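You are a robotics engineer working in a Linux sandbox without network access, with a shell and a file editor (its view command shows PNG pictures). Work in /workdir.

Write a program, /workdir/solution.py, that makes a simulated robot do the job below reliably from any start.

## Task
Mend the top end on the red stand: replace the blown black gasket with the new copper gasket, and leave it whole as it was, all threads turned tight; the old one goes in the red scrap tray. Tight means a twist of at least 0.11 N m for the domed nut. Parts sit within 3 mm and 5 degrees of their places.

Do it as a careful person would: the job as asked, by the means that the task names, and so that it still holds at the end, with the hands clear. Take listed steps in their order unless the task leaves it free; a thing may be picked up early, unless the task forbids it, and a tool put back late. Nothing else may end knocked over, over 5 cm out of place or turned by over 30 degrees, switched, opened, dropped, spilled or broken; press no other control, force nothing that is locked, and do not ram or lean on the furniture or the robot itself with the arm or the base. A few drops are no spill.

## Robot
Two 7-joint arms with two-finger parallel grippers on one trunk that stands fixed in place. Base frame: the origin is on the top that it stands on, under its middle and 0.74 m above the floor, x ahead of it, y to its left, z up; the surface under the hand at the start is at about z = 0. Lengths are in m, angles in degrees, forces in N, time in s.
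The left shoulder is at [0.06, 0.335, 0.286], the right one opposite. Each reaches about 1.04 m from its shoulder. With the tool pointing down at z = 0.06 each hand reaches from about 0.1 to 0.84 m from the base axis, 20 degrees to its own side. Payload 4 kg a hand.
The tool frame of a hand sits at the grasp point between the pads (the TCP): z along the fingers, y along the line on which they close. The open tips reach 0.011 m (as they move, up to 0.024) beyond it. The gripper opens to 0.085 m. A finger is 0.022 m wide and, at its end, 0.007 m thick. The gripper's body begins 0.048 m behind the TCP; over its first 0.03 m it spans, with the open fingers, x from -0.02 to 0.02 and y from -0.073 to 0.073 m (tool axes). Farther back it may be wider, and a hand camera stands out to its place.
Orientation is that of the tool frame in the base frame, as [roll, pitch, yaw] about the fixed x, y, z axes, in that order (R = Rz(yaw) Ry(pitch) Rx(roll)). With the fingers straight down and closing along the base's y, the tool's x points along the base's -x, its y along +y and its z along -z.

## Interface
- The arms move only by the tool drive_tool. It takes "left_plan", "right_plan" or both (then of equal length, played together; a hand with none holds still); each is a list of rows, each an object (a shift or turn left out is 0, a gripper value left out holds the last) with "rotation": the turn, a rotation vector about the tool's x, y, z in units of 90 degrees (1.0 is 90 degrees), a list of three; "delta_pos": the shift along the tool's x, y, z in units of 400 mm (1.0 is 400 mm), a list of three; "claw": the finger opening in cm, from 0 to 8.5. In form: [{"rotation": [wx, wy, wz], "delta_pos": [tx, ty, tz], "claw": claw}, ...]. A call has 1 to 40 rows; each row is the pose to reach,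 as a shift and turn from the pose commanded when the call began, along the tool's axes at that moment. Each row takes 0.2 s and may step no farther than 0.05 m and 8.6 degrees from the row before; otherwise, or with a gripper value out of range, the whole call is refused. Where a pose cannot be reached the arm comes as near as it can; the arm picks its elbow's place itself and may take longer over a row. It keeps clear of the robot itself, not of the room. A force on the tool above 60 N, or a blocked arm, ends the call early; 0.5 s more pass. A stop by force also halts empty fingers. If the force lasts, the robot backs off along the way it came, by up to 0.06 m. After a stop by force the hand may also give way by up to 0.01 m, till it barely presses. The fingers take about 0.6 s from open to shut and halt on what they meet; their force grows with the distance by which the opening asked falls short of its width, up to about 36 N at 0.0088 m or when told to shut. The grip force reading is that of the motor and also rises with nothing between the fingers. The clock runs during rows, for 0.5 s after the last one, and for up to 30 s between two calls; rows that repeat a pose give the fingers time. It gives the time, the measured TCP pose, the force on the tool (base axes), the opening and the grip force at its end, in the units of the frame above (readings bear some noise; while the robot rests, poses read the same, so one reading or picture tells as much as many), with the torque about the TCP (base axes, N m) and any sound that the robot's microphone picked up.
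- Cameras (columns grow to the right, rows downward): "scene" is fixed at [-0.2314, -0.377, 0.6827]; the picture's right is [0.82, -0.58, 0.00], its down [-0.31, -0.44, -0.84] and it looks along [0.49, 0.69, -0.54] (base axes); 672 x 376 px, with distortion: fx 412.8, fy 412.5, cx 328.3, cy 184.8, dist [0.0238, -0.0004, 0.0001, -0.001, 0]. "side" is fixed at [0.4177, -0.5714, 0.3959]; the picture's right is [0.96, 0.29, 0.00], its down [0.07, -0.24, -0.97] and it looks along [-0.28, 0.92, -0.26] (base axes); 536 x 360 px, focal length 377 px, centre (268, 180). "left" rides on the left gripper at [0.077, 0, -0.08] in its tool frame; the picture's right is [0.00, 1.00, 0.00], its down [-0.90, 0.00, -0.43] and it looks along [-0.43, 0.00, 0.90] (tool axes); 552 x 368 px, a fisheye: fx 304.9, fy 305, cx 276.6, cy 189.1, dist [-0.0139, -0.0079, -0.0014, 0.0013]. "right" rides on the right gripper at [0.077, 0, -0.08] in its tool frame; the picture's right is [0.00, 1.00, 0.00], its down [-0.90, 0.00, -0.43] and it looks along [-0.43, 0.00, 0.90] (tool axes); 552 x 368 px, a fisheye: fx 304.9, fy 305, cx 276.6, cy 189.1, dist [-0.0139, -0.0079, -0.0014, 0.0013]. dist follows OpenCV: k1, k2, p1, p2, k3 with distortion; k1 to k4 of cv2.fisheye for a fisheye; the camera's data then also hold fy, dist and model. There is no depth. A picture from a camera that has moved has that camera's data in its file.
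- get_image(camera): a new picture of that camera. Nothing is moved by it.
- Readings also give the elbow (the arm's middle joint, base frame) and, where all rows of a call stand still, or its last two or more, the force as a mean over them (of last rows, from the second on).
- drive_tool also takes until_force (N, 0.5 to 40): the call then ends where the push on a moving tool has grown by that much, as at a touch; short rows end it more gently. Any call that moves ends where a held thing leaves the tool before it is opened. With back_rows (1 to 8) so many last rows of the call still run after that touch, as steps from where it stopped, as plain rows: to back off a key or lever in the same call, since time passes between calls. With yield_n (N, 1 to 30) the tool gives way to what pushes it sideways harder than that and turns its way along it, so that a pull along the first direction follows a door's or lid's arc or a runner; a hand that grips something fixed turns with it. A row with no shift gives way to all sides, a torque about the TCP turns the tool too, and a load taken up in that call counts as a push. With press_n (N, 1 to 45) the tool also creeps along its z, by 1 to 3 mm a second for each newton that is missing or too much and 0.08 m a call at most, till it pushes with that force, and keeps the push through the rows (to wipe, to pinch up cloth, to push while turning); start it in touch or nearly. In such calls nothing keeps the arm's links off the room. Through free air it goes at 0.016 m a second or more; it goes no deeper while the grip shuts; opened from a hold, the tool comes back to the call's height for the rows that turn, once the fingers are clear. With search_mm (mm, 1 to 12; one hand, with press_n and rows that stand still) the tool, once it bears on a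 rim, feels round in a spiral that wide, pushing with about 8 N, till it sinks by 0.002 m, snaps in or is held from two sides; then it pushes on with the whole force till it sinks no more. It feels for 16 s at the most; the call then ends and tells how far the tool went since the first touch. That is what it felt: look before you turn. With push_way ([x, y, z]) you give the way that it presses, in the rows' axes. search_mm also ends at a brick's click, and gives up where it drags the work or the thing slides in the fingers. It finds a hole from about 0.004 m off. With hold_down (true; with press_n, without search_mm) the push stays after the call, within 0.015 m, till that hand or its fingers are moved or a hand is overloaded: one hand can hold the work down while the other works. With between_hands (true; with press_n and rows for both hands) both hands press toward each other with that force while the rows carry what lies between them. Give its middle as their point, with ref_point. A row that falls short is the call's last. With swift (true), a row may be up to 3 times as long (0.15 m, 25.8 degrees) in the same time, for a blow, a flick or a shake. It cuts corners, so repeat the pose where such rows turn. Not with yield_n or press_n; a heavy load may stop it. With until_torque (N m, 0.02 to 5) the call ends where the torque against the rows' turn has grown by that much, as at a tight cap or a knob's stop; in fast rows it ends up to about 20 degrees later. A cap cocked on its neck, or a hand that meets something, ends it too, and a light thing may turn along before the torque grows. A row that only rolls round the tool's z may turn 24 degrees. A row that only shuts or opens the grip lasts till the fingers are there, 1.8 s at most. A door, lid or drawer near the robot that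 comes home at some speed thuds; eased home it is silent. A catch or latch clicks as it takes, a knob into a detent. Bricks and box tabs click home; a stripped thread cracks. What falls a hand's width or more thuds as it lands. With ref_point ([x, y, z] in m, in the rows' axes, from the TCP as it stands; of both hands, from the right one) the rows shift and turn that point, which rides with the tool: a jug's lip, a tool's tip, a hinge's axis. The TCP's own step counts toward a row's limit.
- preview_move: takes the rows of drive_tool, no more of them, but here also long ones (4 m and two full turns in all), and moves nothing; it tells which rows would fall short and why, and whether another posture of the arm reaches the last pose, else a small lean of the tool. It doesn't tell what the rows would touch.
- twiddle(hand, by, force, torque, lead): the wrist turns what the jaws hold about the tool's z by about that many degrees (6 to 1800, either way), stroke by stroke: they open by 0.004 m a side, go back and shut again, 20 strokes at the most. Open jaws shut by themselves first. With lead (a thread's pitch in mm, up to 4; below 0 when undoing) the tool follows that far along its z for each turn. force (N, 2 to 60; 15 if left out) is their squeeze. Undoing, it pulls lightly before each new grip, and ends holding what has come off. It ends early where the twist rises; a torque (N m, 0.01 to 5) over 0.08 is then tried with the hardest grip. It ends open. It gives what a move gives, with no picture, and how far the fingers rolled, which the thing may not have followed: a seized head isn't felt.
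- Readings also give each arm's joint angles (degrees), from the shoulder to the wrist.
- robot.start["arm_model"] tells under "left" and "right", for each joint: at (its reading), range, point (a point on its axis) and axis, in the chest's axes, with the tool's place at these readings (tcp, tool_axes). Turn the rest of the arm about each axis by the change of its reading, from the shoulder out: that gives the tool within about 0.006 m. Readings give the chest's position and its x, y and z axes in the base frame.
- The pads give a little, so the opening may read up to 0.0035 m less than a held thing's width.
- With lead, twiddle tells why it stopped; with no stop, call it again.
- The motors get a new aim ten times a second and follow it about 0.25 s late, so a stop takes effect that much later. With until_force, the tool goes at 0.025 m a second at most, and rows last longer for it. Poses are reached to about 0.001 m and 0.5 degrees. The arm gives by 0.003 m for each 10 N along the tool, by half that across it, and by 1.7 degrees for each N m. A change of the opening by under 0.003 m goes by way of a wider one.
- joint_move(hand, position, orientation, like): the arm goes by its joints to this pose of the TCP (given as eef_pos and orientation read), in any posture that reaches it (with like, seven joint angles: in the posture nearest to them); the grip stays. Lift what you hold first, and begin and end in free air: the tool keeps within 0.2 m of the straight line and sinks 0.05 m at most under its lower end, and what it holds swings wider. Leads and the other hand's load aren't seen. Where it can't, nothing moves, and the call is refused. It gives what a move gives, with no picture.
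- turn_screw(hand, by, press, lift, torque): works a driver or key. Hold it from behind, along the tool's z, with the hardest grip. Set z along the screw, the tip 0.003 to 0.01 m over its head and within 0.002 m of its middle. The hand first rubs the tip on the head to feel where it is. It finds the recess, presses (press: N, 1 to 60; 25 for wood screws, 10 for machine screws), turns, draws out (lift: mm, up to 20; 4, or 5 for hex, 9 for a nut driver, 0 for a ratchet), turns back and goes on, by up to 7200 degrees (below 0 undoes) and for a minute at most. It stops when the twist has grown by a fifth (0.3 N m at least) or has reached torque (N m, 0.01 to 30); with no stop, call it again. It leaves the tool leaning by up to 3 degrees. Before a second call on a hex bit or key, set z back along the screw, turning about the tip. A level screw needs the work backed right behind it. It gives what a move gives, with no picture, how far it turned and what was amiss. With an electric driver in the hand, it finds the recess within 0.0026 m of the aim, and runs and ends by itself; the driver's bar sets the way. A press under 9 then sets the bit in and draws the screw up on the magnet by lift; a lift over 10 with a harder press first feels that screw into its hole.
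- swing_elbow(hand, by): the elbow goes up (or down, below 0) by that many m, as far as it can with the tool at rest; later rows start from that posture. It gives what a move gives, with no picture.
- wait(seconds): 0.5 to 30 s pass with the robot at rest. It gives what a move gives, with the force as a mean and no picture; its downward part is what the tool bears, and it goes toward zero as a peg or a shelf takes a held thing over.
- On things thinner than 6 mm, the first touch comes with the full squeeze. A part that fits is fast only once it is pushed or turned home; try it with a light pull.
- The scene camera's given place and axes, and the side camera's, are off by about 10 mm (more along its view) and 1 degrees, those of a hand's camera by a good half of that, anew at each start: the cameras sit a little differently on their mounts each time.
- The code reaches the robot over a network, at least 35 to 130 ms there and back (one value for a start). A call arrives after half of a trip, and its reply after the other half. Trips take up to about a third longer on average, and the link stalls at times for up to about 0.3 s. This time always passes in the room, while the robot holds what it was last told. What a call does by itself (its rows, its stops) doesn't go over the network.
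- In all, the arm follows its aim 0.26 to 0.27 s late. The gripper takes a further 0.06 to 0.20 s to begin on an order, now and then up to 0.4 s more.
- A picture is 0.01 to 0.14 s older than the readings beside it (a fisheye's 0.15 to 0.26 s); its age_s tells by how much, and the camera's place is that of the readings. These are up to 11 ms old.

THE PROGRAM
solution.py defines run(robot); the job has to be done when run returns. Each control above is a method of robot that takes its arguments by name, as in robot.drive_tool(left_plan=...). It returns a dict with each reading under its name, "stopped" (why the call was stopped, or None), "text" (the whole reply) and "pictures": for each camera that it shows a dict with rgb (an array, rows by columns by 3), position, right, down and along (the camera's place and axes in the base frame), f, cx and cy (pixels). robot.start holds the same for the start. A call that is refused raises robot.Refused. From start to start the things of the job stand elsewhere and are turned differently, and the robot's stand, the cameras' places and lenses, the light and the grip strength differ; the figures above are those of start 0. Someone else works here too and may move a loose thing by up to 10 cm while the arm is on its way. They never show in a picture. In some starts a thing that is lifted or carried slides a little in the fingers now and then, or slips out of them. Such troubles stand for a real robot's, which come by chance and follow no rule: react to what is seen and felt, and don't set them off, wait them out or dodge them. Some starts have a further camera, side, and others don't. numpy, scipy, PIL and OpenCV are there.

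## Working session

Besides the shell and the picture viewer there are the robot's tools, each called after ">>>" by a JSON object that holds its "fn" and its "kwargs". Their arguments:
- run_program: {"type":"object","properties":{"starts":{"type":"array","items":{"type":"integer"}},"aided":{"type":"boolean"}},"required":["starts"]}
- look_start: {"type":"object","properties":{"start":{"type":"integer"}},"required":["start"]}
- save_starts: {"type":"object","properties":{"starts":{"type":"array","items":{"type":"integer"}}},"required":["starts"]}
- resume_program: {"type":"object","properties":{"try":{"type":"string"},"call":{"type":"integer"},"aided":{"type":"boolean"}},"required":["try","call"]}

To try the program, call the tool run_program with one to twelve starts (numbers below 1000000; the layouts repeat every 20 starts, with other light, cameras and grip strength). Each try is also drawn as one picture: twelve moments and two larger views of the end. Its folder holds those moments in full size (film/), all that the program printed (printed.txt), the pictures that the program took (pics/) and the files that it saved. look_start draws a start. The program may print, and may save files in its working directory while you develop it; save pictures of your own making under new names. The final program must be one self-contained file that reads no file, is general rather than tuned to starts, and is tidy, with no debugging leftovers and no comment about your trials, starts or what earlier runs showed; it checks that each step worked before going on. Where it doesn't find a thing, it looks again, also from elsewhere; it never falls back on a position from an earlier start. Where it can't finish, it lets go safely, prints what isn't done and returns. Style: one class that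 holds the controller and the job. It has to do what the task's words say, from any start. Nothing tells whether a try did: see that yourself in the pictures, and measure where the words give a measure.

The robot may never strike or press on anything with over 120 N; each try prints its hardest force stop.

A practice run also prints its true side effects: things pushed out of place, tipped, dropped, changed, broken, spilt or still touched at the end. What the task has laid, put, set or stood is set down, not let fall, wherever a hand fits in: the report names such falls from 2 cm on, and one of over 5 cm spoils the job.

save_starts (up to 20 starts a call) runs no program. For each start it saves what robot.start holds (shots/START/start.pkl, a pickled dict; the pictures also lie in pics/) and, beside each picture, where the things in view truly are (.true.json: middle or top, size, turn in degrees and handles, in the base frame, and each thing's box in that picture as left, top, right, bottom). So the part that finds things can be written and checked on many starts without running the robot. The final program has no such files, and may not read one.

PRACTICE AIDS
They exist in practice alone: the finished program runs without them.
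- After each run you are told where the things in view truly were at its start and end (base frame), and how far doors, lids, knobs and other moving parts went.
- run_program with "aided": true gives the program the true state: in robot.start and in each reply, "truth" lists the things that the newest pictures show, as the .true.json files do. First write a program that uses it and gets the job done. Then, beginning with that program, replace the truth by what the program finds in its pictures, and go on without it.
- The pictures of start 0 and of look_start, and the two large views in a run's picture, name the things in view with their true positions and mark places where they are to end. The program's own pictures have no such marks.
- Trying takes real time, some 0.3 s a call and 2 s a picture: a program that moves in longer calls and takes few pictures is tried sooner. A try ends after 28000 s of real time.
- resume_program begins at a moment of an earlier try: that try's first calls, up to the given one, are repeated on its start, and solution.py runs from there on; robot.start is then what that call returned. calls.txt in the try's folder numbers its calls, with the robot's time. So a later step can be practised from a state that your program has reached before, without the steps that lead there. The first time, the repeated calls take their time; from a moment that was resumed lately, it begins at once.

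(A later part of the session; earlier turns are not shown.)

```bash
cd /workdir; sed -n 330,760p dev/job.py
```

```text
        there = place, heading, lean
        if apart(place, self.place) < 0.008 and abs(heading - self.heading) + abs(lean - self.lean) < 8:
            return [self.here(), there] if self.reach([(*there, None)]) else None
        height = max(TRAVEL_HEIGHT, STUD_TOP + 0.017 + self.hang() if self.held and self.held[0] is HEAD else 0)
        rise, fall = self.way_up(self.here(), height), self.way_up(there, height)[::-1]
        hub = kept_off(kept_off((rise[-1][0] + fall[0][0]) / 2, RIGHT_BASE, 0.42), LEFT_BASE, 0.24)
        facing = bearing(hub - RIGHT_BASE)
        turning = [(hub, np.clip(pose[1], facing - WRIST_RANGE, facing + WRIST_RANGE), pose[2]) for pose in (rise[-1], fall[0])]
        choices = [rise + fall, rise + turning + fall]
        if detour or min(apart(self.place, RIGHT_BASE), apart(place, RIGHT_BASE)) < 0.36 and abs(heading - self.heading) > 60:
            choices.reverse()
        for corners in choices:
            legs = [self.line(start, end) for start, end in zip(corners, corners[1:])]
            skip = sum(map(len, legs)) // (41 - len(legs)) + 1
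            way = [point for leg in legs for point in leg[::-skip][::-1]]
            if self.reach(way) == len(way):
                return corners
        return None

    def travel(self, place, heading, lean=0, opening=None, exact=True):
        """False if the load was lost on the way."""
        for detour in (False, True, True):
            corners = self.route(place, heading, lean, detour)
            if not corners:
                break
            way = [(*self.here(), None)]
            for start, end in zip(corners, corners[1:]):
                rising = end[0][2] > start[0][2] and end is not corners[-1]
                way += self.line(start, end, 0.025 if self.held else 0.045, None if rising else opening)
            arrived = self.drive(way)
            if arrived and exact:
                self.settle()
            if arrived or self.reading['stopped']:
                return arrived
        raise RuntimeError('there is no way for the arm')

    def first_reachable(self, hand_poses):
        """The first (place, heading, lean) that the arm can travel to, with its heading wound to suit the wrist."""
        for place, heading, lean in hand_poses:
            facing = bearing(place - RIGHT_BASE)
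            hand = place, facing + wrap(heading - facing), lean
            if self.route(*hand):
                return hand
        return None

    def hand_for(self, pose):
        """The hand's place, heading and lean that bring the held part to the pose."""
        _, offset, relative = self.held
        axes = pose[1] @ relative.T
        heading = self.heading + wrap(bearing(axes[:, 1]) + 90 - self.heading)
        lean = np.degrees(np.arcsin(axes[2, 0]))
        return pose[0] - tool_axes(heading, lean) @ offset, heading, lean

    def held_pose(self):
        (place, axes), (_, offset, relative) = self.tool(), self.held
        return place + axes @ offset, axes @ relative

    def hang(self):
        """How far the held part's foot is below the TCP."""
        return self.tool()[0][2] - self.held_pose()[0][2]

    def note_held(self, model, pose):
        place, axes = self.tool()
        self.held = model, (pose[0] - place) @ axes, axes.T @ pose[1]

    def release(self):
        if self.held:
            self.poses[self.held[0]['name']], self.held = self.held_pose(), None
        self.grip(min(max(self.opening() + 0.014, 0.026), 0.08))

    def put_down(self):
        """Lowers whatever is in the fingers until it rests, lets go and lifts the hand clear."""
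        if self.opening() > 0.003 and self.reading['right_grasp_force'] > 5:
            self.feel(level(self.place, 0.015), 8 if self.opening() > 0.04 else 3)
        self.release()
        self.move(self.place + up(0.05))

    def go_home(self):
        """Lifts the empty hand high over the bench and brings the arm into its usual posture."""
        for corner in self.way_up(self.here(), TRAVEL_HEIGHT)[1:]:
            self.move(*corner)
        self.move(level(0.7 * self.place + 0.3 * HOME, HOME[2]))
        self.reading = self.robot.joint_move(hand='right', position=HOME.tolist(), orientation=[180, 0, 90],
                                             like=[45, 15, 0, 70, 0, 95, 45])
        self.adopt_measured_pose()

    def untwist(self):
        """Goes home if the shoulder has swung round or the elbow or wrist has turned over."""
        angles = self.reading['right_joint angles']
        if not self.held and (abs(angles[0] - bearing(self.place - RIGHT_BASE)) > 75 or angles[3] < 8 or angles[5] < 0):
            self.go_home()

    def stow_left_arm(self, shoulder):
        """Folds the left arm out to its side, its shoulder turned by the given angle."""
        angles = [shoulder, -10, shoulder + 75, 80, 10, 100, -150]
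        model = self.robot.start['arm_model']['left']
        place, axes = np.array(model['tcp']), np.array(model['tool_axes']).T
        for angle, at, point, axis in reversed(list(zip(angles, model['at'], model['point'], model['axis']))):
            rotation = Rotation.from_rotvec(np.array(axis) * (angle - at), degrees=True).as_matrix()
            place, axes = point + rotation @ (place - point), rotation @ axes
        self.reading = self.robot.joint_move(
            hand='left', position=(place + self.robot.start['chest position']).tolist(),
            orientation=Rotation.from_matrix(axes).as_euler('xyz', degrees=True).tolist(), like=angles)

    # ---------------------------------------------------------------- seeing

    def look(self):
        picture = self.robot.get_image(camera='right')['pictures']['right']
        image = cv2.GaussianBlur(np.asarray(picture['rgb'], np.float32), (0, 0), 0.6)
        half, tip = self.opening() / 2 - 0.0015, tip_reach(self.opening()) + 0.002
        finger = np.array([[(-0.013, half, -0.03), (0.013, half + 0.018, tip)],
                           [(-0.019, half, -0.07), (0.019, half + 0.05, tip - 0.04)]])
        screens = {'fingers': (self.tool(), np.vstack([finger, finger * [1, -1, 1]]))}
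        if self.engine:
            screens[ENGINE['name']] = self.engine, np.array(CYLINDER_SOLIDS) / 1000
        if self.held:
            screens[self.held[0]['name']] = self.held_pose(), self.held[0]['solids']
        axes = np.array([picture['right'], picture['down'], picture['along']], float).T
        return {'image': image / max(np.median(image.max(2)), 1), 'position': np.array(picture['position'], float),
                'axes': Rotation.from_matrix(axes).as_matrix(), 'focal': np.array([picture['f'], picture['fy']]),
                'centre': np.array([picture['cx'], picture['cy']]), 'dist': list(picture['dist']), 'screens': screens,
                'hand': self.here()}

    def look_from(self, hand_poses):
        """A picture from the first of the poses that the arm can reach; None if it reaches none."""
        self.untwist()
        hand = self.first_reachable(hand_poses)
        if hand:
            self.travel(*hand, opening=None if self.held else 0.085, exact=False)
        return hand and self.look()

    def look_around(self, place):
        """Yields pictures of the place from above, each from another side or from higher up."""
        heading = self.heading
        for height, side in itertools.product((0.3, 0.4), (0, 180, 90, -90)):
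            offsets = [(0, 0.55 * height, 0), (0, -0.55 * height, 0)] if self.held else [(0.03, 0, 0)]
            spots = [level(place, height) + turn('z', heading + side) @ offset for offset in offsets]
            view = self.look_from((spot, heading + side, 0) for spot in sorted(spots, key=lambda spot: -spot[0]))
            if view:
                yield view

    def camera(self, view, mount=None):
        mount = self.mount if mount is None else mount
        return view['position'] + view['axes'] @ mount[:3], view['axes'] @ Rotation.from_rotvec(mount[3:]).as_matrix()

    def project(self, view, points, mount=None):
        place, axes = self.camera(view, mount)
        local = (points - place) @ axes
        radial = np.maximum(np.hypot(local[..., 0], local[..., 1]), 1e-9)
        angle = np.arctan2(radial, local[..., 2])
        bent = angle * np.polyval([*view['dist'][::-1], 1], np.minimum(angle, 1.4) ** 2)
        return local[..., :2] * (bent / radial)[..., None] * view['focal'] + view['centre']

    def visible(self, view, points, **screens):
        """Which points lie in the picture with no box between them and the camera."""
        pixels = self.project(view, points)
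        seen = (pixels > 4).all(-1) & (pixels < np.array(view['image'].shape[1::-1]) - 5).all(-1)
        for (place, axes), boxes in {**view['screens'], **screens}.values():
            local = (points - place) @ axes
            way = (self.camera(view)[0] - place) @ axes - local + 1e-9
            for low, high in boxes:
                cuts = (low - local) / way, (high - local) / way
                enter, leave = np.minimum(*cuts).max(-1), np.maximum(*cuts).min(-1)
                seen &= (enter > leave) | (leave < 0.005) | (enter > 1)
        return seen

    @staticmethod
    def sample(view, pixels):
        x, y = np.moveaxis(pixels.astype(np.float32), -1, 0)
        return cv2.remap(view['image'], x, y, cv2.INTER_CUBIC, borderMode=cv2.BORDER_REPLICATE)

    def from_above(self, view, middle, grid, **screens):
        """The picture laid onto the level plane through `middle` (rows along y), and where it is valid."""
        points = middle + np.stack(np.broadcast_arrays(grid, grid[:, None], 0), axis=-1)
        return self.sample(view, self.project(view, points)), self.visible(view, points, **screens)

    def outline(self, view, model, pose):
        """Which of the model's points show, their pixels, and the directions across its edges there."""
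        points = placed(pose, model['points'])
        seen = self.visible(view, points, **{model['name']: (pose, model['solids'])})
        pixels = self.project(view, points[seen])
        along = self.project(view, points[seen] + 1e-4 * model['tangents'][seen] @ pose[1].T) - pixels
        return seen, pixels, along[:, ::-1] * [1, -1] / np.linalg.norm(along, axis=1)[:, None]

    def agreement(self, view, model, pose):
        """From 0 to 1: how well the picture shows this part, in its own colour, at this pose."""
        seen, pixels, normals = self.outline(view, model, pose)
        in_hand = self.held and self.held[0] is model
        if seen.mean() < (0.2 if in_hand or model is TRAY else 0.4):
            return 0.0
        swatch = placed(pose, model['swatch'])
        swatch = swatch[self.visible(view, swatch, **{model['name']: (pose, [])})]
        if len(swatch) and not in_hand:
            red, green, blue = np.maximum(self.sample(view, self.project(view, swatch)[None])[0].T, 1e-3)
            if not model['tint'](red / green, blue / green, green):
                return 0.0
        across, along = (((self.sample(view, (pixels + way)[None]) - self.sample(view, (pixels - way)[None])) ** 2).sum(2)
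                         for way in (normals, normals[:, ::-1] * [1, -1]))
        return float(np.mean((across - along) / (across + along + 0.06 ** 2)))

    def match_edges(self, view, model, pose, span):
        """For each point of the model that shows: the strongest edge near it, within `span` metres."""
        seen, pixels, normals = self.outline(view, model, pose)
        if seen.sum() < 8:
            return None
        distances = np.linalg.norm(placed(pose, model['points'][seen]) - self.camera(view)[0], axis=1)
        width = np.clip(span * view['focal'][0] / distances, 1.2, 30)
        steps = np.arange(-int(4 * width.max()) - 2, int(4 * width.max()) + 3) / 2
        profiles = self.sample(view, pixels[:, None] + steps[:, None] * normals[:, None])
        slopes = 2 * np.linalg.norm(np.gradient(ndimage.uniform_filter1d(profiles, 3, axis=0), axis=1), axis=2)
        peaks = (slopes[:, 1:-1] >= slopes[:, :-2]) & (slopes[:, 1:-1] > slopes[:, 2:])
        merit = peaks * np.sqrt(slopes[:, 1:-1]) * np.exp(-0.5 * (steps[1:-1] / width[:, None]) ** 2)
        best = merit.argmax(1) + 1
        before, at, after = (slopes[np.arange(len(best)), best + i] for i in (-1, 0, 1))
        offsets = steps[best] + 0.25 * np.clip((before - after) / np.minimum(before - 2 * at + after, -1e-9), -1, 1)
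        return view, seen, pixels + offsets[:, None] * normals, normals, np.clip(at / 0.06 - 0.15, 0, 1) * (merit.max(1) > 0)

    def adjust(self, matches, model, pose, free, tolerance):
        """Moves the pose onto the matched edges. `free` names its freedoms; a 'C' also frees the camera's mount."""
        matches = [match for match in matches if match]
        if not matches:
            return pose
        free = np.array([letter in free for letter in 'xyzXYZCCCCCC'])
        scale = np.repeat([1e-3, 1e-2, 1e-3, 3e-3], 3)
        weights = np.concatenate([match[4] for match in matches])

        def unpack(x):
            change = np.zeros(12)
            change[free] = x * scale[free]
            return (pose[0] + change[:3], pose[1] @ Rotation.from_rotvec(change[3:6]).as_matrix()), self.mount + change[6:]

        def misses(x):
            moved, mount = unpack(x)
            points = placed(moved, model['points'])
            across = [((self.project(view, points[seen], mount) - pixels) * normals).sum(1)
                      for view, seen, pixels, normals, _ in matches]
            return np.r_[np.concatenate(across) * weights, 0.1 * x]

        pose, self.mount = unpack(least_squares(misses, np.zeros(free.sum()), loss='cauchy', f_scale=tolerance, max_nfev=15).x)
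        return pose

    def fit(self, views, model, pose, free='xyZ', spans=(0.003, 0.0015, 0.0008, 0.0005)):
        for span in spans:
            matches = [self.match_edges(view, model, pose, span) for view in views]
            pose = self.adjust(matches, model, pose, free, max(span * 600, 0.4))
        return pose

    def search(self, view, model, middle, radius, yaws=ANY_YAW, cell=0.002):
        """Yields the upright poses near `middle` at which the model's edges agree best with the picture."""
        size, count = int(np.linalg.norm(model['points'][:, :2], axis=1).max() / cell) + 2, int(radius / cell)
        grid = np.arange(-count - size, count + size + 1) * cell
        scores = np.zeros((len(yaws), 2 * count + 1, 2 * count + 1), np.float32)
        for z in np.unique(model['points'][:, 2]):
            image, valid = self.from_above(view, middle + up(z), grid)
            field = cv2.GaussianBlur(creases(image, 0.04) * valid[..., None], (0, 0), 0.8)
            layer = model['points'][:, 2] == z
            for score, yaw in zip(scores, yaws):
                spots = np.rint((model['points'][layer] @ turn('z', yaw).T)[:, :2] / cell).astype(int) + size
                tangents = model['tangents'][layer] @ turn('z', yaw).T
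                doubled = -(tangents[:, 0] + 1j * tangents[:, 1]) ** 2
                stamp = np.zeros((2 * size + 1, 2 * size + 1, 2), np.float32)
                np.add.at(stamp, (spots[:, 1], spots[:, 0]), np.c_[doubled.real, doubled.imag])
                score += cv2.matchTemplate(field, stamp, cv2.TM_CCORR)
        for _ in range(3):
            index, row, column = np.unravel_index(scores.argmax(), scores.shape)
            yield middle + np.array([column - count, row - count, 0]) * cell, turn('z', yaws[index])
            scores[:, max(row - 10, 0):row + 11, max(column - 10, 0):column + 11] = 0

    def best_fit(self, view, model, guesses, free, least=0.5):
        """The pose that the picture bears out, starting from the guesses; None if it bears out none."""
        best = None
        for guess in guesses:
            pose = self.fit([view], model, guess, free)
            agreement = self.agreement(view, model, pose)
            if agreement > least:
                best, least = pose, agreement
            if agreement > (0.9 if model is TRAY else 0.65):
                break
        return best

    def spot(self, view, model, near, radius):
        """The part's pose in this picture: seated, caught on the studs, or else lying on the bench or on something low."""
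        if model is TRAY:
            known = [self.poses[TRAY['name']]] if TRAY['name'] in self.poses else []
            return self.best_fit(view, TRAY, itertools.chain(known, self.search(view, TRAY, level(near), 0.33)), 'xyZ')
        # The head looks much the same from either end, but is never turned round.
        yaws = bearing(self.engine[1][:, 0]) + np.arange(-82.5, 90, 7.5) if model is HEAD else ANY_YAW
        if model['name'] in self.poses and apart(near, self.engine[0]) < 0.04 + radius:
            height = HEAD_SEAT if model is HEAD else GASKET_SEAT
            seat = raised(self.engine, height)
            pose = self.best_fit(view, model, [seat], 'xyzZ', SEATED_AGREEMENT[model['name']])
            if pose:
                return pose
            leans = [(0, 0)] if model is HEAD else [(0, 0), (0, 12), (0, -12), *((x, 0) for x in (10, -10, 20, -20, 30, -30))]
            hanging = ((seat[0] + up(z), seat[1] @ turn('xy', lean)) for z in np.arange(0, 0.095, 0.01) for lean in leans)
            on_top = self.search(view, model, level(seat[0], STUD_TOP), 0.05, yaws)
            pose = self.best_fit(view, model, itertools.chain(hanging, on_top), 'xyzXYZ')
            if pose and not self.seated(pose, height):
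                return pose
        if model is HEAD:
            return self.best_fit(view, HEAD, self.search(view, HEAD, level(near), radius, yaws), 'xyzZ')
        poses = [self.best_fit(view, model, self.search(view, model, level(near, z), radius), free)
                 for z, free in ((0.002, 'xyzXYZ'), (0.011, 'xyzXYZ'), (0.02, 'xyzZ'))]
        return max(filter(None, poses), key=lambda pose: self.agreement(view, model, pose) - 0.004 * tilt(pose), default=None)

    def spot_piece(self, view, model, whole):
        """The pose of one piece of the head that stands on the bench at about that pose; None if it does not show plainly."""
        middle, yaws = level(whole[0]), bearing(whole[1][:, 0]) + np.arange(-21, 22, 3)
        guesses = (middle, whole[1]), *self.search(view, model, middle, 0.016, yaws, 0.001)
        poses = [self.best_fit(view, model, [guess], 'xyZ', 0.65) for guess in guesses]
        return max(filter(None, poses), key=lambda pose: self.agreement(view, model, pose), default=None)

    def find(self, model, *views):
        """Finds a part in the given pictures or, failing that, in new ones taken round its last place."""
        near = self.poses.get(model['name'], self.engine)[0]
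        for view in itertools.chain(views, self.look_around(near)):
            pose = self.spot(view, model, near, 0.03) or self.spot(view, model, near, 0.33)
            if pose:
                self.poses[model['name']] = pose
                return pose
        raise RuntimeError(f'the {model["name"]} is nowhere to be seen')

    def see_held(self):
        """Measures how the part sits in the fingers now. False if it is not there."""
        model, (place, axes), pivot = self.held[0], self.held_pose(), self.fingertips()
        guesses = ((pivot + axes @ turn('x', angle) @ (axes.T @ (place - pivot) + shift), axes @ turn('x', angle))
                   for angle in (0, -6, 6, -12, 12, -20, 20, -30)
                   for shift in ((0, 0, 0), (0, 0, -0.005), (0, 0.005, 0), (0, -0.005, 0)))
        pose = self.opening() > 0.003 and self.best_fit(self.look(), model, guesses, 'xyzXZ')
        if pose:
            self.note_held(model, pose)
        return bool(pose)

    def see_nut(self, view, near, least, others=()):
        """The pose of a steel-grey nut that stands or lies within about 14 mm of the place; None if there is none."""
        place, camera = self.camera(view)
        along = near + up(0.008) - place
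        sight = np.array([np.cross(camera[:, 1], along), np.cross(along, np.cross(camera[:, 1], along)), along]).T
        sight /= np.linalg.norm(sight, axis=0)
        grid = np.arange(-56, 57) * 0.0005
        rays = along + grid[:, None] * sight[:, 0] + grid[:, None, None] * sight[:, 1]
        image = np.log(np.maximum(self.sample(view, self.project(view, place + rays)), 0) + 0.1)
        field = cv2.GaussianBlur(creases(image, 0.08), (0, 0), 1.3)
        disc = np.float32(np.hypot(*np.mgrid[-28:29, -28:29]) < 27)
        strength = np.sqrt(cv2.matchTemplate((field ** 2).sum(2), disc, cv2.TM_CCORR) + 15)
        floor = TRAY_FLOOR if self.within_tray(near) > 0 else near[2]
        places = (place + rays * (floor + 0.0085 - place[2]) / rays[..., 2:])[28:-28, 28:-28]
        bolts = placed(self.engine, np.array(STAND_BOLTS) / 1000)
        reddish = ndimage.uniform_filter(np.float32(image[..., 0] - image[..., 2] > 0.25), 17)[28:-28, 28:-28]
        allowed = (reddish < 0.6) & np.all([apart(places, other) > 0.008 for other in (*bolts, *others)], axis=0)
        best = None
        for axes in NUT_POSTURES:
            stamp = cv2.GaussianBlur(creases(draw_nut(axes, sight), 0.09), (0, 0), 1.3) * disc[..., None]
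            score = allowed * cv2.matchTemplate(field, stamp / np.linalg.norm(stamp), cv2.TM_CCORR) / strength + 0.04 * axes[2, 2]
            if score.max() > least:
                best, least = (level(places.reshape(-1, 3)[score.argmax()], near[2]), axes), score.max()
        return best

    def changes(self, pairs, floor, least):
        """Places at that height where something of a nut's size differs within the pairs of pictures, plainest first."""
        grid = np.arange(-330, 331) * 0.001 if floor == 0 else np.arange(-90, 91) * 0.001
        middle, bulk = level(self.engine[0], floor), (self.engine, ENGINE_BULK if floor == 0 else [])
        total, count = np.zeros((len(grid), len(grid))), 1
        for pair in pairs:
            (now, valid), (then, also) = (self.from_above(view, middle + up(0.007), grid, bulk=bulk) for view in pair)
            now, then = (np.log(np.maximum(image, 0) + 0.1) for image in (now, then))
            now -= cv2.GaussianBlur(now - then, (0, 0), 12)
            differing = np.maximum(now - cv2.dilate(then, None), cv2.erode(then, None) - now).max(2)
            differing = np.clip(differing / 0.1 - 0.3, 0, 1) * (valid & also)
            total += np.maximum(cv2.GaussianBlur(differing, (0, 0), 5) - 1.5 * cv2.GaussianBlur(differing, (0, 0), 14), 0)
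            count += valid & also
        plainness = total / count
        peaks = np.argwhere((plainness == ndimage.maximum_filter(plainness, 21)) & (plainness > least))
        return [middle + (grid[column], grid[row], 0) for row, column in sorted(peaks, key=lambda peak: -plainness[tuple(peak)])]

    # ---------------------------------------------------------------- room on the bench

    def map_bench(self, views):
        """Maps how far each spot is from anything on the bench ('ground'), from the engine and the robot ('solid'),
        and from these and whatever else is so big that it may be tall ('air')."""
        grid = np.arange(-110, 111) * CELL
        points = self.engine[0] + np.stack(np.broadcast_arrays(grid, grid[:, None], 0), axis=-1)
        layers = [self.from_above(view, self.engine[0], grid, bulk=(self.engine, ENGINE_BULK)) for view in views]
        mosaic = np.ma.median(np.ma.array([np.log(np.maximum(image, 0.02)) for image, _ in layers],
                                          mask=[np.dstack([~valid] * 3) for _, valid in layers]), axis=0)
        known, mosaic = ~np.ma.getmaskarray(mosaic)[..., 0], mosaic.filled(0)
        hue = ndimage.uniform_filter(mosaic[..., ::2] - mosaic[..., 1:2], (2, 2, 1))
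        local = np.abs((points - self.engine[0]) @ self.engine[1] - [0, 0.004, 0])[..., :2]
        off_stand = (local - [0.058, 0.07]).max(-1)
        off_robot = np.min([apart(points, base) for base in (up(0), LEFT_BASE, RIGHT_BASE)], axis=0)
        robot, solid = off_robot < 0.08, (off_robot < 0.062) | ((local - [0.047, 0.055]).max(-1) < 0)
        free = np.zeros_like(known)
        for bare, tolerance in (((off_stand > 0.008) & (off_stand < 0.022), 0.22),
                                (apart(points, np.array([0.06, 0.15, 0])) < 0.03, 0.07)):
            if (bare & known).any():
                alike = known & (np.linalg.norm(hue - np.median(hue[bare & known], axis=0), axis=2) < tolerance)
                alike &= ndimage.morphological_gradient(mosaic[..., 1], 3) < 0.3
                labels, _ = ndimage.label(ndimage.binary_opening(alike & ~robot, iterations=3))
                free |= np.isin(labels, labels[bare]) & (labels > 0)
        free = ndimage.binary_closing(free, iterations=2) & (off_stand > 0)
        low = free | (self.within_tray(points) > -0.004)
        wide = ndimage.distance_transform_edt(np.pad(~low, 12, constant_values=True)) * CELL > 0.066
        tall = robot | solid | (ndimage.distance_transform_edt(~wide)[12:-12, 12:-12] * CELL < 0.033)
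        self.bench = {'points': points, **{kind: ndimage.distance_transform_edt(~things) * CELL
                                           for kind, things in (('ground', ~free), ('solid', solid), ('air', tall))}}

    def within_tray(self, points):
        """How far the points lie inside the tray's rim."""
        place, axes = self.poses[TRAY['name']]
        return (TRAY_RIM - np.abs((points - place) @ axes)[..., :2]).min(-1)

    def clearance(self, kind, points):
        return ndimage.map_coordinates(self.bench[kind], (points - self.bench['points'][0, 0])[:, 1::-1].T / CELL, order=1)

    def air_room(self, places, heading, lean=0, kind='air'):
        """How much room the hand has to spare from tall things when its fingertips are at these places."""
        return np.min([self.clearance(kind, places + tool_axes(heading, lean) @ (ahead, aside, -height)) - radius
                       for ahead, aside, height, radius in HAND_ROOM], axis=0)

    def ground_room(self, places, heading, need):
        """How much room a load and the fingers have to spare on the bench at these places."""
        spare = []
        for ahead, aside, radius in need['discs']:
            points = places + turn('z', heading) @ (ahead, aside, 0)
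            spare.append(self.clearance('ground', points) - radius)
            spare += [apart(points, middle) - size - radius for middle, size in self.taken.values()]
        return np.min(spare, axis=0)

    def choose_spot(self, near, need, headings, lean=0):
        """A free place near the given one to set something down, as the hand's pose there.
```

```bash
cd /workdir; sed -n 760,1110p dev/job.py
```

```text
        The hand must also have room there when upright, and for any (turn, lean) that the need names under 'next'.
        Its 'ease' tells how much to prefer places well within reach, away from the left arm and ahead of the trunk."""
        ways = list(dict.fromkeys([(0, lean), (0, 0), *need.get('next', ())]))
        places = self.bench['points']
        places = places[(self.bench['ground'] > 0.015) & (np.abs(apart(places, RIGHT_BASE) - 0.475) < 0.195)]
        merits = np.min([[np.minimum(self.air_room(places, heading + turned, leaning),
                                     self.ground_room(places, heading + turned, need))
                          for heading in headings] for turned, leaning in ways], axis=0)
        awkward = np.maximum([apart(places, RIGHT_BASE) - 0.6, 0.25 - apart(places, LEFT_BASE), 0.16 - places[:, 0]], 0).sum(0)
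        merits = np.where(merits > 0, np.minimum(merits, 0.012) - 0.04 * apart(places, near) - need['ease'] * awkward, -np.inf)
        for _ in range(60):
            which, best = np.unravel_index(merits.argmax(), merits.shape)
            if merits[which, best] == -np.inf:
                break
            hands = [self.first_reachable([pinching(level(places[best], need['height']), headings[which] + turned, leaning)])
                     for turned, leaning in ways]
            if all(hands):
                return hands[0]
            alike = np.abs(wrap(np.subtract(headings, headings[which]))) < 20
            merits[np.ix_(alike, apart(places, places[best]) < 0.03)] = -np.inf
        raise RuntimeError('there is no free place on the bench')

    def set_down(self, name, near, need, headings, lean, force):
        """Stands the load on a free place and lets go. False if it was lost before that."""
        width = self.opening()
        self.taken.pop(name, None)
        for attempt in range(ATTEMPTS):
            place, heading, _ = self.choose_spot(near, need, headings, lean)
            if not self.travel(place + up(0.03), heading, lean):
                return False
            self.feel(place - up(0.012), force)
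            if not self.holds(width):
                return False
            if self.place[2] < place[2] + 0.011 or self.held and self.see_held() and self.held_pose()[0][2] < 0.008:
                self.taken[name] = level(self.fingertips()), need['radius']
                self.release()
                return True
            self.taken[name, attempt] = level(self.fingertips()), need['radius']
        raise RuntimeError('every place that looked free is in use')

    # ---------------------------------------------------------------- surveying

    def survey(self):
        try:
            self.stow_left_arm(25)
        except self.robot.Refused:
            self.travel(np.array([0.4, -0.2, 0.42]), self.heading, exact=False)
            self.stow_left_arm(25)
        for x, y, heading in ((0.25, 0.08, 180), (0.33, 0.08, 0), (0.35, -0.15, 90), (0.35, 0.2, 0), (0.55, 0, 0)):
            view = self.look_from([(np.array([x, y, 0.42]), heading, 0)])
            if view and self.measure_engine(view):
                return
        raise RuntimeError('the top end is nowhere to be seen')

    def measure_engine(self, overview):
        """Finds the top end, then looks at it from all sides, which also shows how the camera is mounted."""
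        yaws = np.array([-4, 0, 4])
        guesses = [next(self.search(overview, ENGINE, place, 0.016, bearing(axes[:, 0]) + side + yaws))
                   for place, axes in self.search(overview, ENGINE, level(self.place), 0.26) for side in (0, 180)]
        merits = [self.agreement(overview, ENGINE, self.fit([overview], ENGINE, guess, 'xyzZ')) for guess in guesses]
        if max(merits) < 0.35:
            return False
        pose = guesses[np.argmax(merits)]
        nearest = min(placed(pose, STUD_PLACES), key=lambda stud: apart(stud, LEFT_BASE))
        self.stow_left_arm(float(np.clip(-bearing(nearest - LEFT_BASE), 15, 60)))
        views = [overview]
        for heading, ahead, height in ((180, -0.01, 0.3), (90, -0.01, 0.3), (0, -0.01, 0.3), (0, 0.08, 0.34), (-90, -0.01, 0.3)):
            view = self.look_from((level(pose[0], height) + turn('z', heading + off) @ (ahead, 0, 0), heading + off, 0)
                                  for off in (0, 25, -25))
            views += [view] if view else []
        matches = []
        for view in views:
            own = next(self.search(view, ENGINE, pose[0], 0.026, bearing(pose[1][:, 0]) + yaws, 0.0015))
            matches.append(self.match_edges(view, ENGINE, self.fit([view], ENGINE, own, 'xyzZ'), 0.0006))
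        for tolerance in (10, 2):
            pose = self.adjust(matches, ENGINE, pose, 'xyZC', tolerance)
        pose = self.fit(views, ENGINE, pose, 'xyZC', (0.0012, 0.0008, 0.0005, 0.0005))
        if len(views) < 4 or np.mean([self.agreement(view, ENGINE, pose) for view in views]) < 0.5:
            self.mount = np.zeros(6)
            return False
        self.engine, self.gasket_seat, self.overviews = pose, raised(pose, GASKET_SEAT), views
        self.poses.update({HEAD['name']: raised(pose, HEAD_SEAT), OLD_GASKET['name']: self.gasket_seat})
        self.nuts = [{'name': f'nut {number}', 'stud': stud} for number, stud in enumerate(placed(pose, STUD_PLACES), 1)]
        self.find(TRAY, *views)
        self.map_bench(views)
        gasket = self.poses['rest'] = self.find(NEW_GASKET, *views)
        self.taken['tab'] = placed(gasket, TAB_GRIP), 0.055
        self.taken[HEAD['name']] = self.choose_spot(pose[0], HEAD_ROOM, self.head_headings(pose))[0], HEAD_ROOM['radius']
        return True

    # ---------------------------------------------------------------- nuts

    def measure_stroke(self, nut):
        """Goes over a stud and finds the headings between which the hand can turn there: whole flats, starting square on.

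        False if the nut in the fingers is lost on the way."""
        self.untwist()
        stud, facing = nut['stud'], bearing(nut['stud'] - RIGHT_BASE)
        outward = max(bearing(stud - LEFT_BASE), -60)
        hand = self.first_reachable((level(stud, 0.225), outward + off, 0) for off in (0, 30, -30, 60, 120))
        if not hand:
            raise RuntimeError(f'{nut["name"]} is out of reach')
        if not self.travel(*hand, opening=None if self.holds(NUT_WIDTH) else NUT_OPEN):
            return False
        ends = []
        for side in (-1, 1):
            headings = np.r_[np.arange(self.heading, facing + side * WRIST_RANGE, side * 8)[:39], facing + side * WRIST_RANGE]
            count = self.reach([(level(stud, NUT_SEAT + NUT_GRIP), heading, 0, None) for heading in headings])
            ends.append(headings[max(count - 1, 0)])
        stroke = (ends[1] - ends[0]) // 60 * 60
        if stroke < 60:
            raise RuntimeError(f'there is no room to turn {nut["name"]}')
        low = ends[0] + (bearing(self.engine[1][:, 1]) - ends[0]) % 60
        nut['low'] = low if low + stroke <= ends[1] else (ends[0] + ends[1] - stroke) / 2
        nut['high'] = nut['low'] + stroke
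        return True

    def regrip(self, place, heading):
        """Waypoints that open the fingers, roll to the heading and shut them on the nut again."""
        return [(*self.here(), NUT_OPEN), (self.place, self.heading, 0, None),
                *self.line((self.place, self.heading, 0), (place, heading, 0)), (place, heading, 0, 0.0)]

    def comes_off(self, nut):
        """Pulls lightly on the gripped nut. True if it follows the hand past the end of the thread."""
        self.feel(level(nut['stud'], THREAD_START + NUT_GRIP + 0.009), 5)
        return self.holds(NUT_WIDTH) and self.tool()[0][2] > THREAD_START + NUT_GRIP + 0.005

    def unscrew(self, nut, height):
        """Turns the nut up its stud from that height, stroke by stroke, until it is off or the fingers find none."""
        stroke = nut['high'] - nut['low']
        for turned in np.arange(0, 3300, stroke):
            place = level(nut['stud'], min(height + PITCH * turned / 360, THREAD_START) + NUT_GRIP)
            end = place + up(PITCH * stroke / 360 + 0.0012)
            self.drive(self.regrip(place, nut['low']) + self.line((place, nut['low'], 0), (end, nut['high'], 0))
                       + [(end, nut['high'], 0, None)])
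            nearly_off = height + PITCH * (turned + stroke) / 360 > THREAD_START - 0.0018
            if not self.holds(NUT_WIDTH) or nearly_off and self.comes_off(nut):
                return
        raise RuntimeError(f'{nut["name"]} does not come off')

    def take_from_stud(self, nut, height):
        """Unscrews the nut that stands at that height on its stud. False if there is none."""
        self.measure_stroke(nut)
        self.move(self.place, nut['low'])
        if not self.feel(level(nut['stud'], height + NUT_GRIP), 8):
            self.unscrew(nut, height)
        return self.holds(NUT_WIDTH)

    def stand_nut(self, nut, need=NUT_ROOM, lean=0):
        """Sets the held nut down on its stud's side of the engine. True if it is seen upright there."""
        outward = self.engine[0] + 4 * (nut['stud'] - self.engine[0])
        parked = self.opening() > 0.011 and self.set_down(nut['name'], outward, need, ALL_ROUND, lean, 2.5)
        nut.update(place=level(self.fingertips()), heading=self.heading)
        return parked and self.still_stands(nut)

    def park_nut(self, nut):
        nut.update(place=level(self.fingertips()), centred=True)
        if not (self.holds(NUT_WIDTH) and self.stand_nut(nut)):
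            self.recover_nut(nut, [])

    def still_stands(self, nut):
        """Hovers over the place where the nut was left. True if it is seen upright there."""
        self.untwist()
        hand = self.first_reachable([(level(nut['place'], 0.08), nut['heading'], 0)])
        pose = hand and self.travel(*hand, opening=0.03) and self.see_nut(self.look(), nut['place'], 0.33)
        if pose and not (nut['centred'] and apart(pose[0], nut['place']) < 0.003):
            nut.update(place=pose[0], centred=False)
        return bool(pose) and tilt(pose) < 45

    def take_off_nuts(self):
        for nut in self.nuts:
            if 'place' not in nut:
                self.take_from_stud(nut, NUT_SEAT)
                self.park_nut(nut)
            elif nut['name'] not in self.taken:
                self.recover_nut(nut, [])

    def nut_room(self, place, heading, lean):
        """What room the hand and the open fingers have to spare for taking a nut here, on the bench or on the engine."""
        corners = place + np.array([(x, y, 0) for x in (-0.011, 0, 0.011) for y in (-0.021, 0.021)]) @ turn('z', heading).T
        if place[2] == 0:
            hand = self.air_room(place[None], heading, lean)[0]
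            fingers = self.within_tray(corners) - 0.002 if self.within_tray(place) > 0 else self.clearance('ground', corners)
        else:
            hand, fingers = 1 if lean == 0 else -1, np.min([apart(corners, nut['stud']) for nut in self.nuts], axis=0) - 0.011
        for nut in self.nuts:
            if nut['name'] in self.taken:
                fingers = np.minimum(fingers, apart(corners, nut['place']) - 0.009)
        return min(hand, 0.006), np.clip(fingers, 0, 0.006).mean()

    def nut_grasps(self, place, avoid):
        """The hand's poses that can take a nut at this place, the best first.

        Over bare bench these include, last, those that come close to something that may or may not be tall."""
        merits, bare = {}, place[2] == 0 and self.clearance('ground', place[None])[0] > 0
        for heading, lean in itertools.product(ALL_ROUND, (0, -20, 20)):
            hand, fingers = self.nut_room(place, heading, lean)
            if hand > -0.002 or bare and self.air_room(place[None], heading, lean, 'solid')[0] > 0:
                merits[heading, lean] = (min(hand, 3 * hand) + 4 * fingers - 0.0001 * abs(lean)
                                         - 0.01 * sum(abs(wrap(heading - other, 180)) < 25 for other in avoid))
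        return (pinching(place + up(NUT_GRIP), *way) for way in sorted(merits, key=merits.get, reverse=True))

    def hover_over_nut(self, hand):
        """Comes down gently to look at a nut from over the grasp. False if something is in the way."""
        hover = hand[0] + up(0.052)
        self.travel(level(hover, max(hover[2] + 0.01, RISE_HEIGHT)), *hand[1:], opening=0.03)
        return not self.feel(hover, 5)

    def suspects(self, last):
        """Yields places where a nut may be: its last place, if any, then where the engine's top or the bench has changed.

        The bench has also changed where the gaskets went and came from; those places come last."""
        yield from last
        gaskets = np.array([self.poses[name][0] for name in (OLD_GASKET['name'], 'rest')])
        for least in (0.13, 0.08):
            pairs = [(self.look_from([before['hand']]), before) for before in self.overviews]
            pairs = [pair for pair in pairs if pair[0]]
            for place in self.changes(pairs, NUT_SEAT, 0.18):
                if (np.abs((place - self.engine[0]) @ self.engine[1])[:2] < (0.036, 0.042)).all():
                    yield place
            yield from sorted(self.changes(pairs, 0, least), key=lambda place: apart(gaskets, place).min() < 0.08)[:12]

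    def find_nut(self, nut, failures):
        """The pose of the nut, with the hand left hovering over it; None if it is nowhere to be seen.

        `failures` holds the place and heading of each grasp that has failed so far. After one, or after
        a look in vain, the hand comes at that place from another side."""
        others = [other['stud'] for other in self.nuts] + [other['place'] for other in self.nuts if other['name'] in self.taken]
        in_vain = []
        for place in self.suspects([] if failures else [nut['place']]):
            for _ in range(2):
                avoid = [heading for where, heading in failures + in_vain if apart(where, place) < 0.012]
                if len(avoid) > 2 or any(apart(place, other) < 0.011 for other in others):
                    break
                self.untwist()
                hand = self.first_reachable(self.nut_grasps(place, avoid))
                pose = hand and self.hover_over_nut(hand) and self.see_nut(self.look(), place, 0.4, others)
                if not pose:
                    in_vain.append((place, self.heading))
                    break
                if apart(pose[0], place) < 0.011:
                    return pose
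                place = pose[0]
        return None

    def pinch_nut(self, place):
        """Feels down to whatever the nut below the hand lies on and grips it there, any way up. False if that failed.

        If a finger lands on something beside the nut, the hand tries again a little off the nut's middle."""
        hover, heading, lean = self.place[2], self.heading, self.lean
        middle = place, heading, lean
        beside = [(place + turn('z', heading + turned) @ (ahead, aside, 0), heading + turned, lean)
                  for turned, aside, ahead in itertools.product((0, -15, 15), (-0.003, 0.003), (-0.006, 0.006))]
        beside = [way for way in beside if self.nut_room(*way)[0] >= min(self.nut_room(*middle)[0], 0)]
        for spot, *way in [middle, *sorted(beside, key=lambda way: -self.nut_room(*way)[1])[:3]]:
            hand = pinching(spot + up(NUT_GRIP), *way)
            self.move(level(hand[0], hover), *way)
            self.settle()
            self.feel(hand[0] - up(0.01), 3)
            low = self.place + up(0.0015)
            self.move(low)
            self.grip(0.0)
            if 0.012 < self.opening() < 0.022:
                if not self.feel(low + up(0.025), 8) and self.weight() < NUT_WEIGHT_LIMIT:
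                    return True
                self.move(low, step=0.004)
            self.grip(0.03)
            if low[2] < hand[0][2] + 0.004:
                break
            self.move(level(self.place, hover))
        return False

    def right_nut(self, nut, pose, failures):
        """Takes the nut below the hand to a free place. True if it stands upright there.

        One on its side is taken with the hand leaning toward its dome and set down leaning the other way;
        where there is no room for that, it is first laid where there is."""
        place, need, lean = pose[0], NUT_ROOM, self.lean
        if tilt(pose) > 45:
            dome, neck = bearing(pose[1][:, 2]), pose[0] + level(0.003 * pose[1][:, 2])
            room, fingers = self.nut_room(pose[0], dome, -20)
            lifting = room > -0.002 and fingers > 0.0055 and not failures and self.first_reachable(
                [pinching(neck + up(NUT_GRIP), dome, -20)])
            if lifting:
                self.hover_over_nut(lifting)
                place, lean = neck, 50
            else:
                need = {**NUT_ROOM, 'next': [(dome - self.heading, -20)]}
        heading = self.heading
        if not self.pinch_nut(place):
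            failures.append((pose[0], heading))
            return False
        failures.clear()
        return self.stand_nut(nut, need, lean)

    def recover_nut(self, nut, failures):
        """Finds a nut that is not as it was left, be it back on its stud, and stands it on a free place."""
        print(f'{nut["name"]} is not where it should be: looking for it.')
        for _ in range(2 * ATTEMPTS):
            self.taken.pop(nut['name'], None)
            nut['centred'] = False
            on_stud = apart(nut['place'], nut['stud']) < 0.05 and not failures and self.take_from_stud(nut, THREAD_START)
            pose = not on_stud and self.find_nut(nut, failures)
            if not (on_stud or pose or self.take_from_stud(nut, THREAD_START)):
                raise RuntimeError(f'{nut["name"]} cannot be {"gripped" if failures else "found"}')
            if self.right_nut(nut, pose, failures) if pose else self.stand_nut(nut):
                return
        raise RuntimeError(f'{nut["name"]} cannot be stood upright')

    def fetch_nut(self, nut):
        """Picks the nut up from the bench, on the tool's axis. False if that failed."""
        if nut['name'] not in self.taken or not self.still_stands(nut):
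            self.recover_nut(nut, [])
            return False
        del self.taken[nut['name']]
        self.travel(level(nut['place'], 0.048), self.heading)
        if not self.feel(level(nut['place'], NUT_GRIP), 6):
            self.grip(0.0)
            if not nut['centred']:
                self.centre_nut()
            if self.holds(NUT_WIDTH):
                return True
        self.put_down()
        self.recover_nut(nut, [(nut['place'], self.heading)])
        return False

    def centre_nut(self):
        """Shuts the fingers on the standing nut from other sides, which slides it onto the tool's axis."""
        middle, place = self.heading, self.place[None]
        for heading in (middle + 60, middle - 60, middle):
            room = min(self.air_room(place, heading), self.ground_room(place, heading, NUT_ROOM) + 0.006)
            if heading == middle or room > 0 and self.reach([(self.place, heading, 0, None)]):
                self.drive(self.regrip(self.place, heading))

    def start_nut(self, nut):
        """Sets the held nut over the tip of its stud. False if it does not sink onto the thread."""
        sunk = THREAD_START + NUT_GRIP + 0.002
        if not (self.measure_stroke(nut) and self.holds(NUT_WIDTH) and self.move(self.place, nut['high'])
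                and self.travel(level(nut['stud'], STUD_TOP + NUT_GRIP + 0.007), nut['high'])):
            return False
        self.feel(level(nut['stud'], sunk - 0.008), 3)
        if self.holds(NUT_WIDTH) and self.tool()[0][2] > sunk:
            self.drive([(*self.here(), None)] * 3, press_n=5, search_mm=3)
        return self.holds(NUT_WIDTH) and self.tool()[0][2] < sunk + 0.002 and apart(self.place, nut['stud']) < 0.004

    def run_down(self, nut):
        """Turns the started nut down until it resists. Gives the degrees turned, or 0 if the thread did not take."""
        stroke = nut['high'] - nut['low']
        way = [(level(nut['stud'], self.place[2]), nut['high'], 0, None)]
        for turned in np.arange(stroke, 3300, stroke):
```

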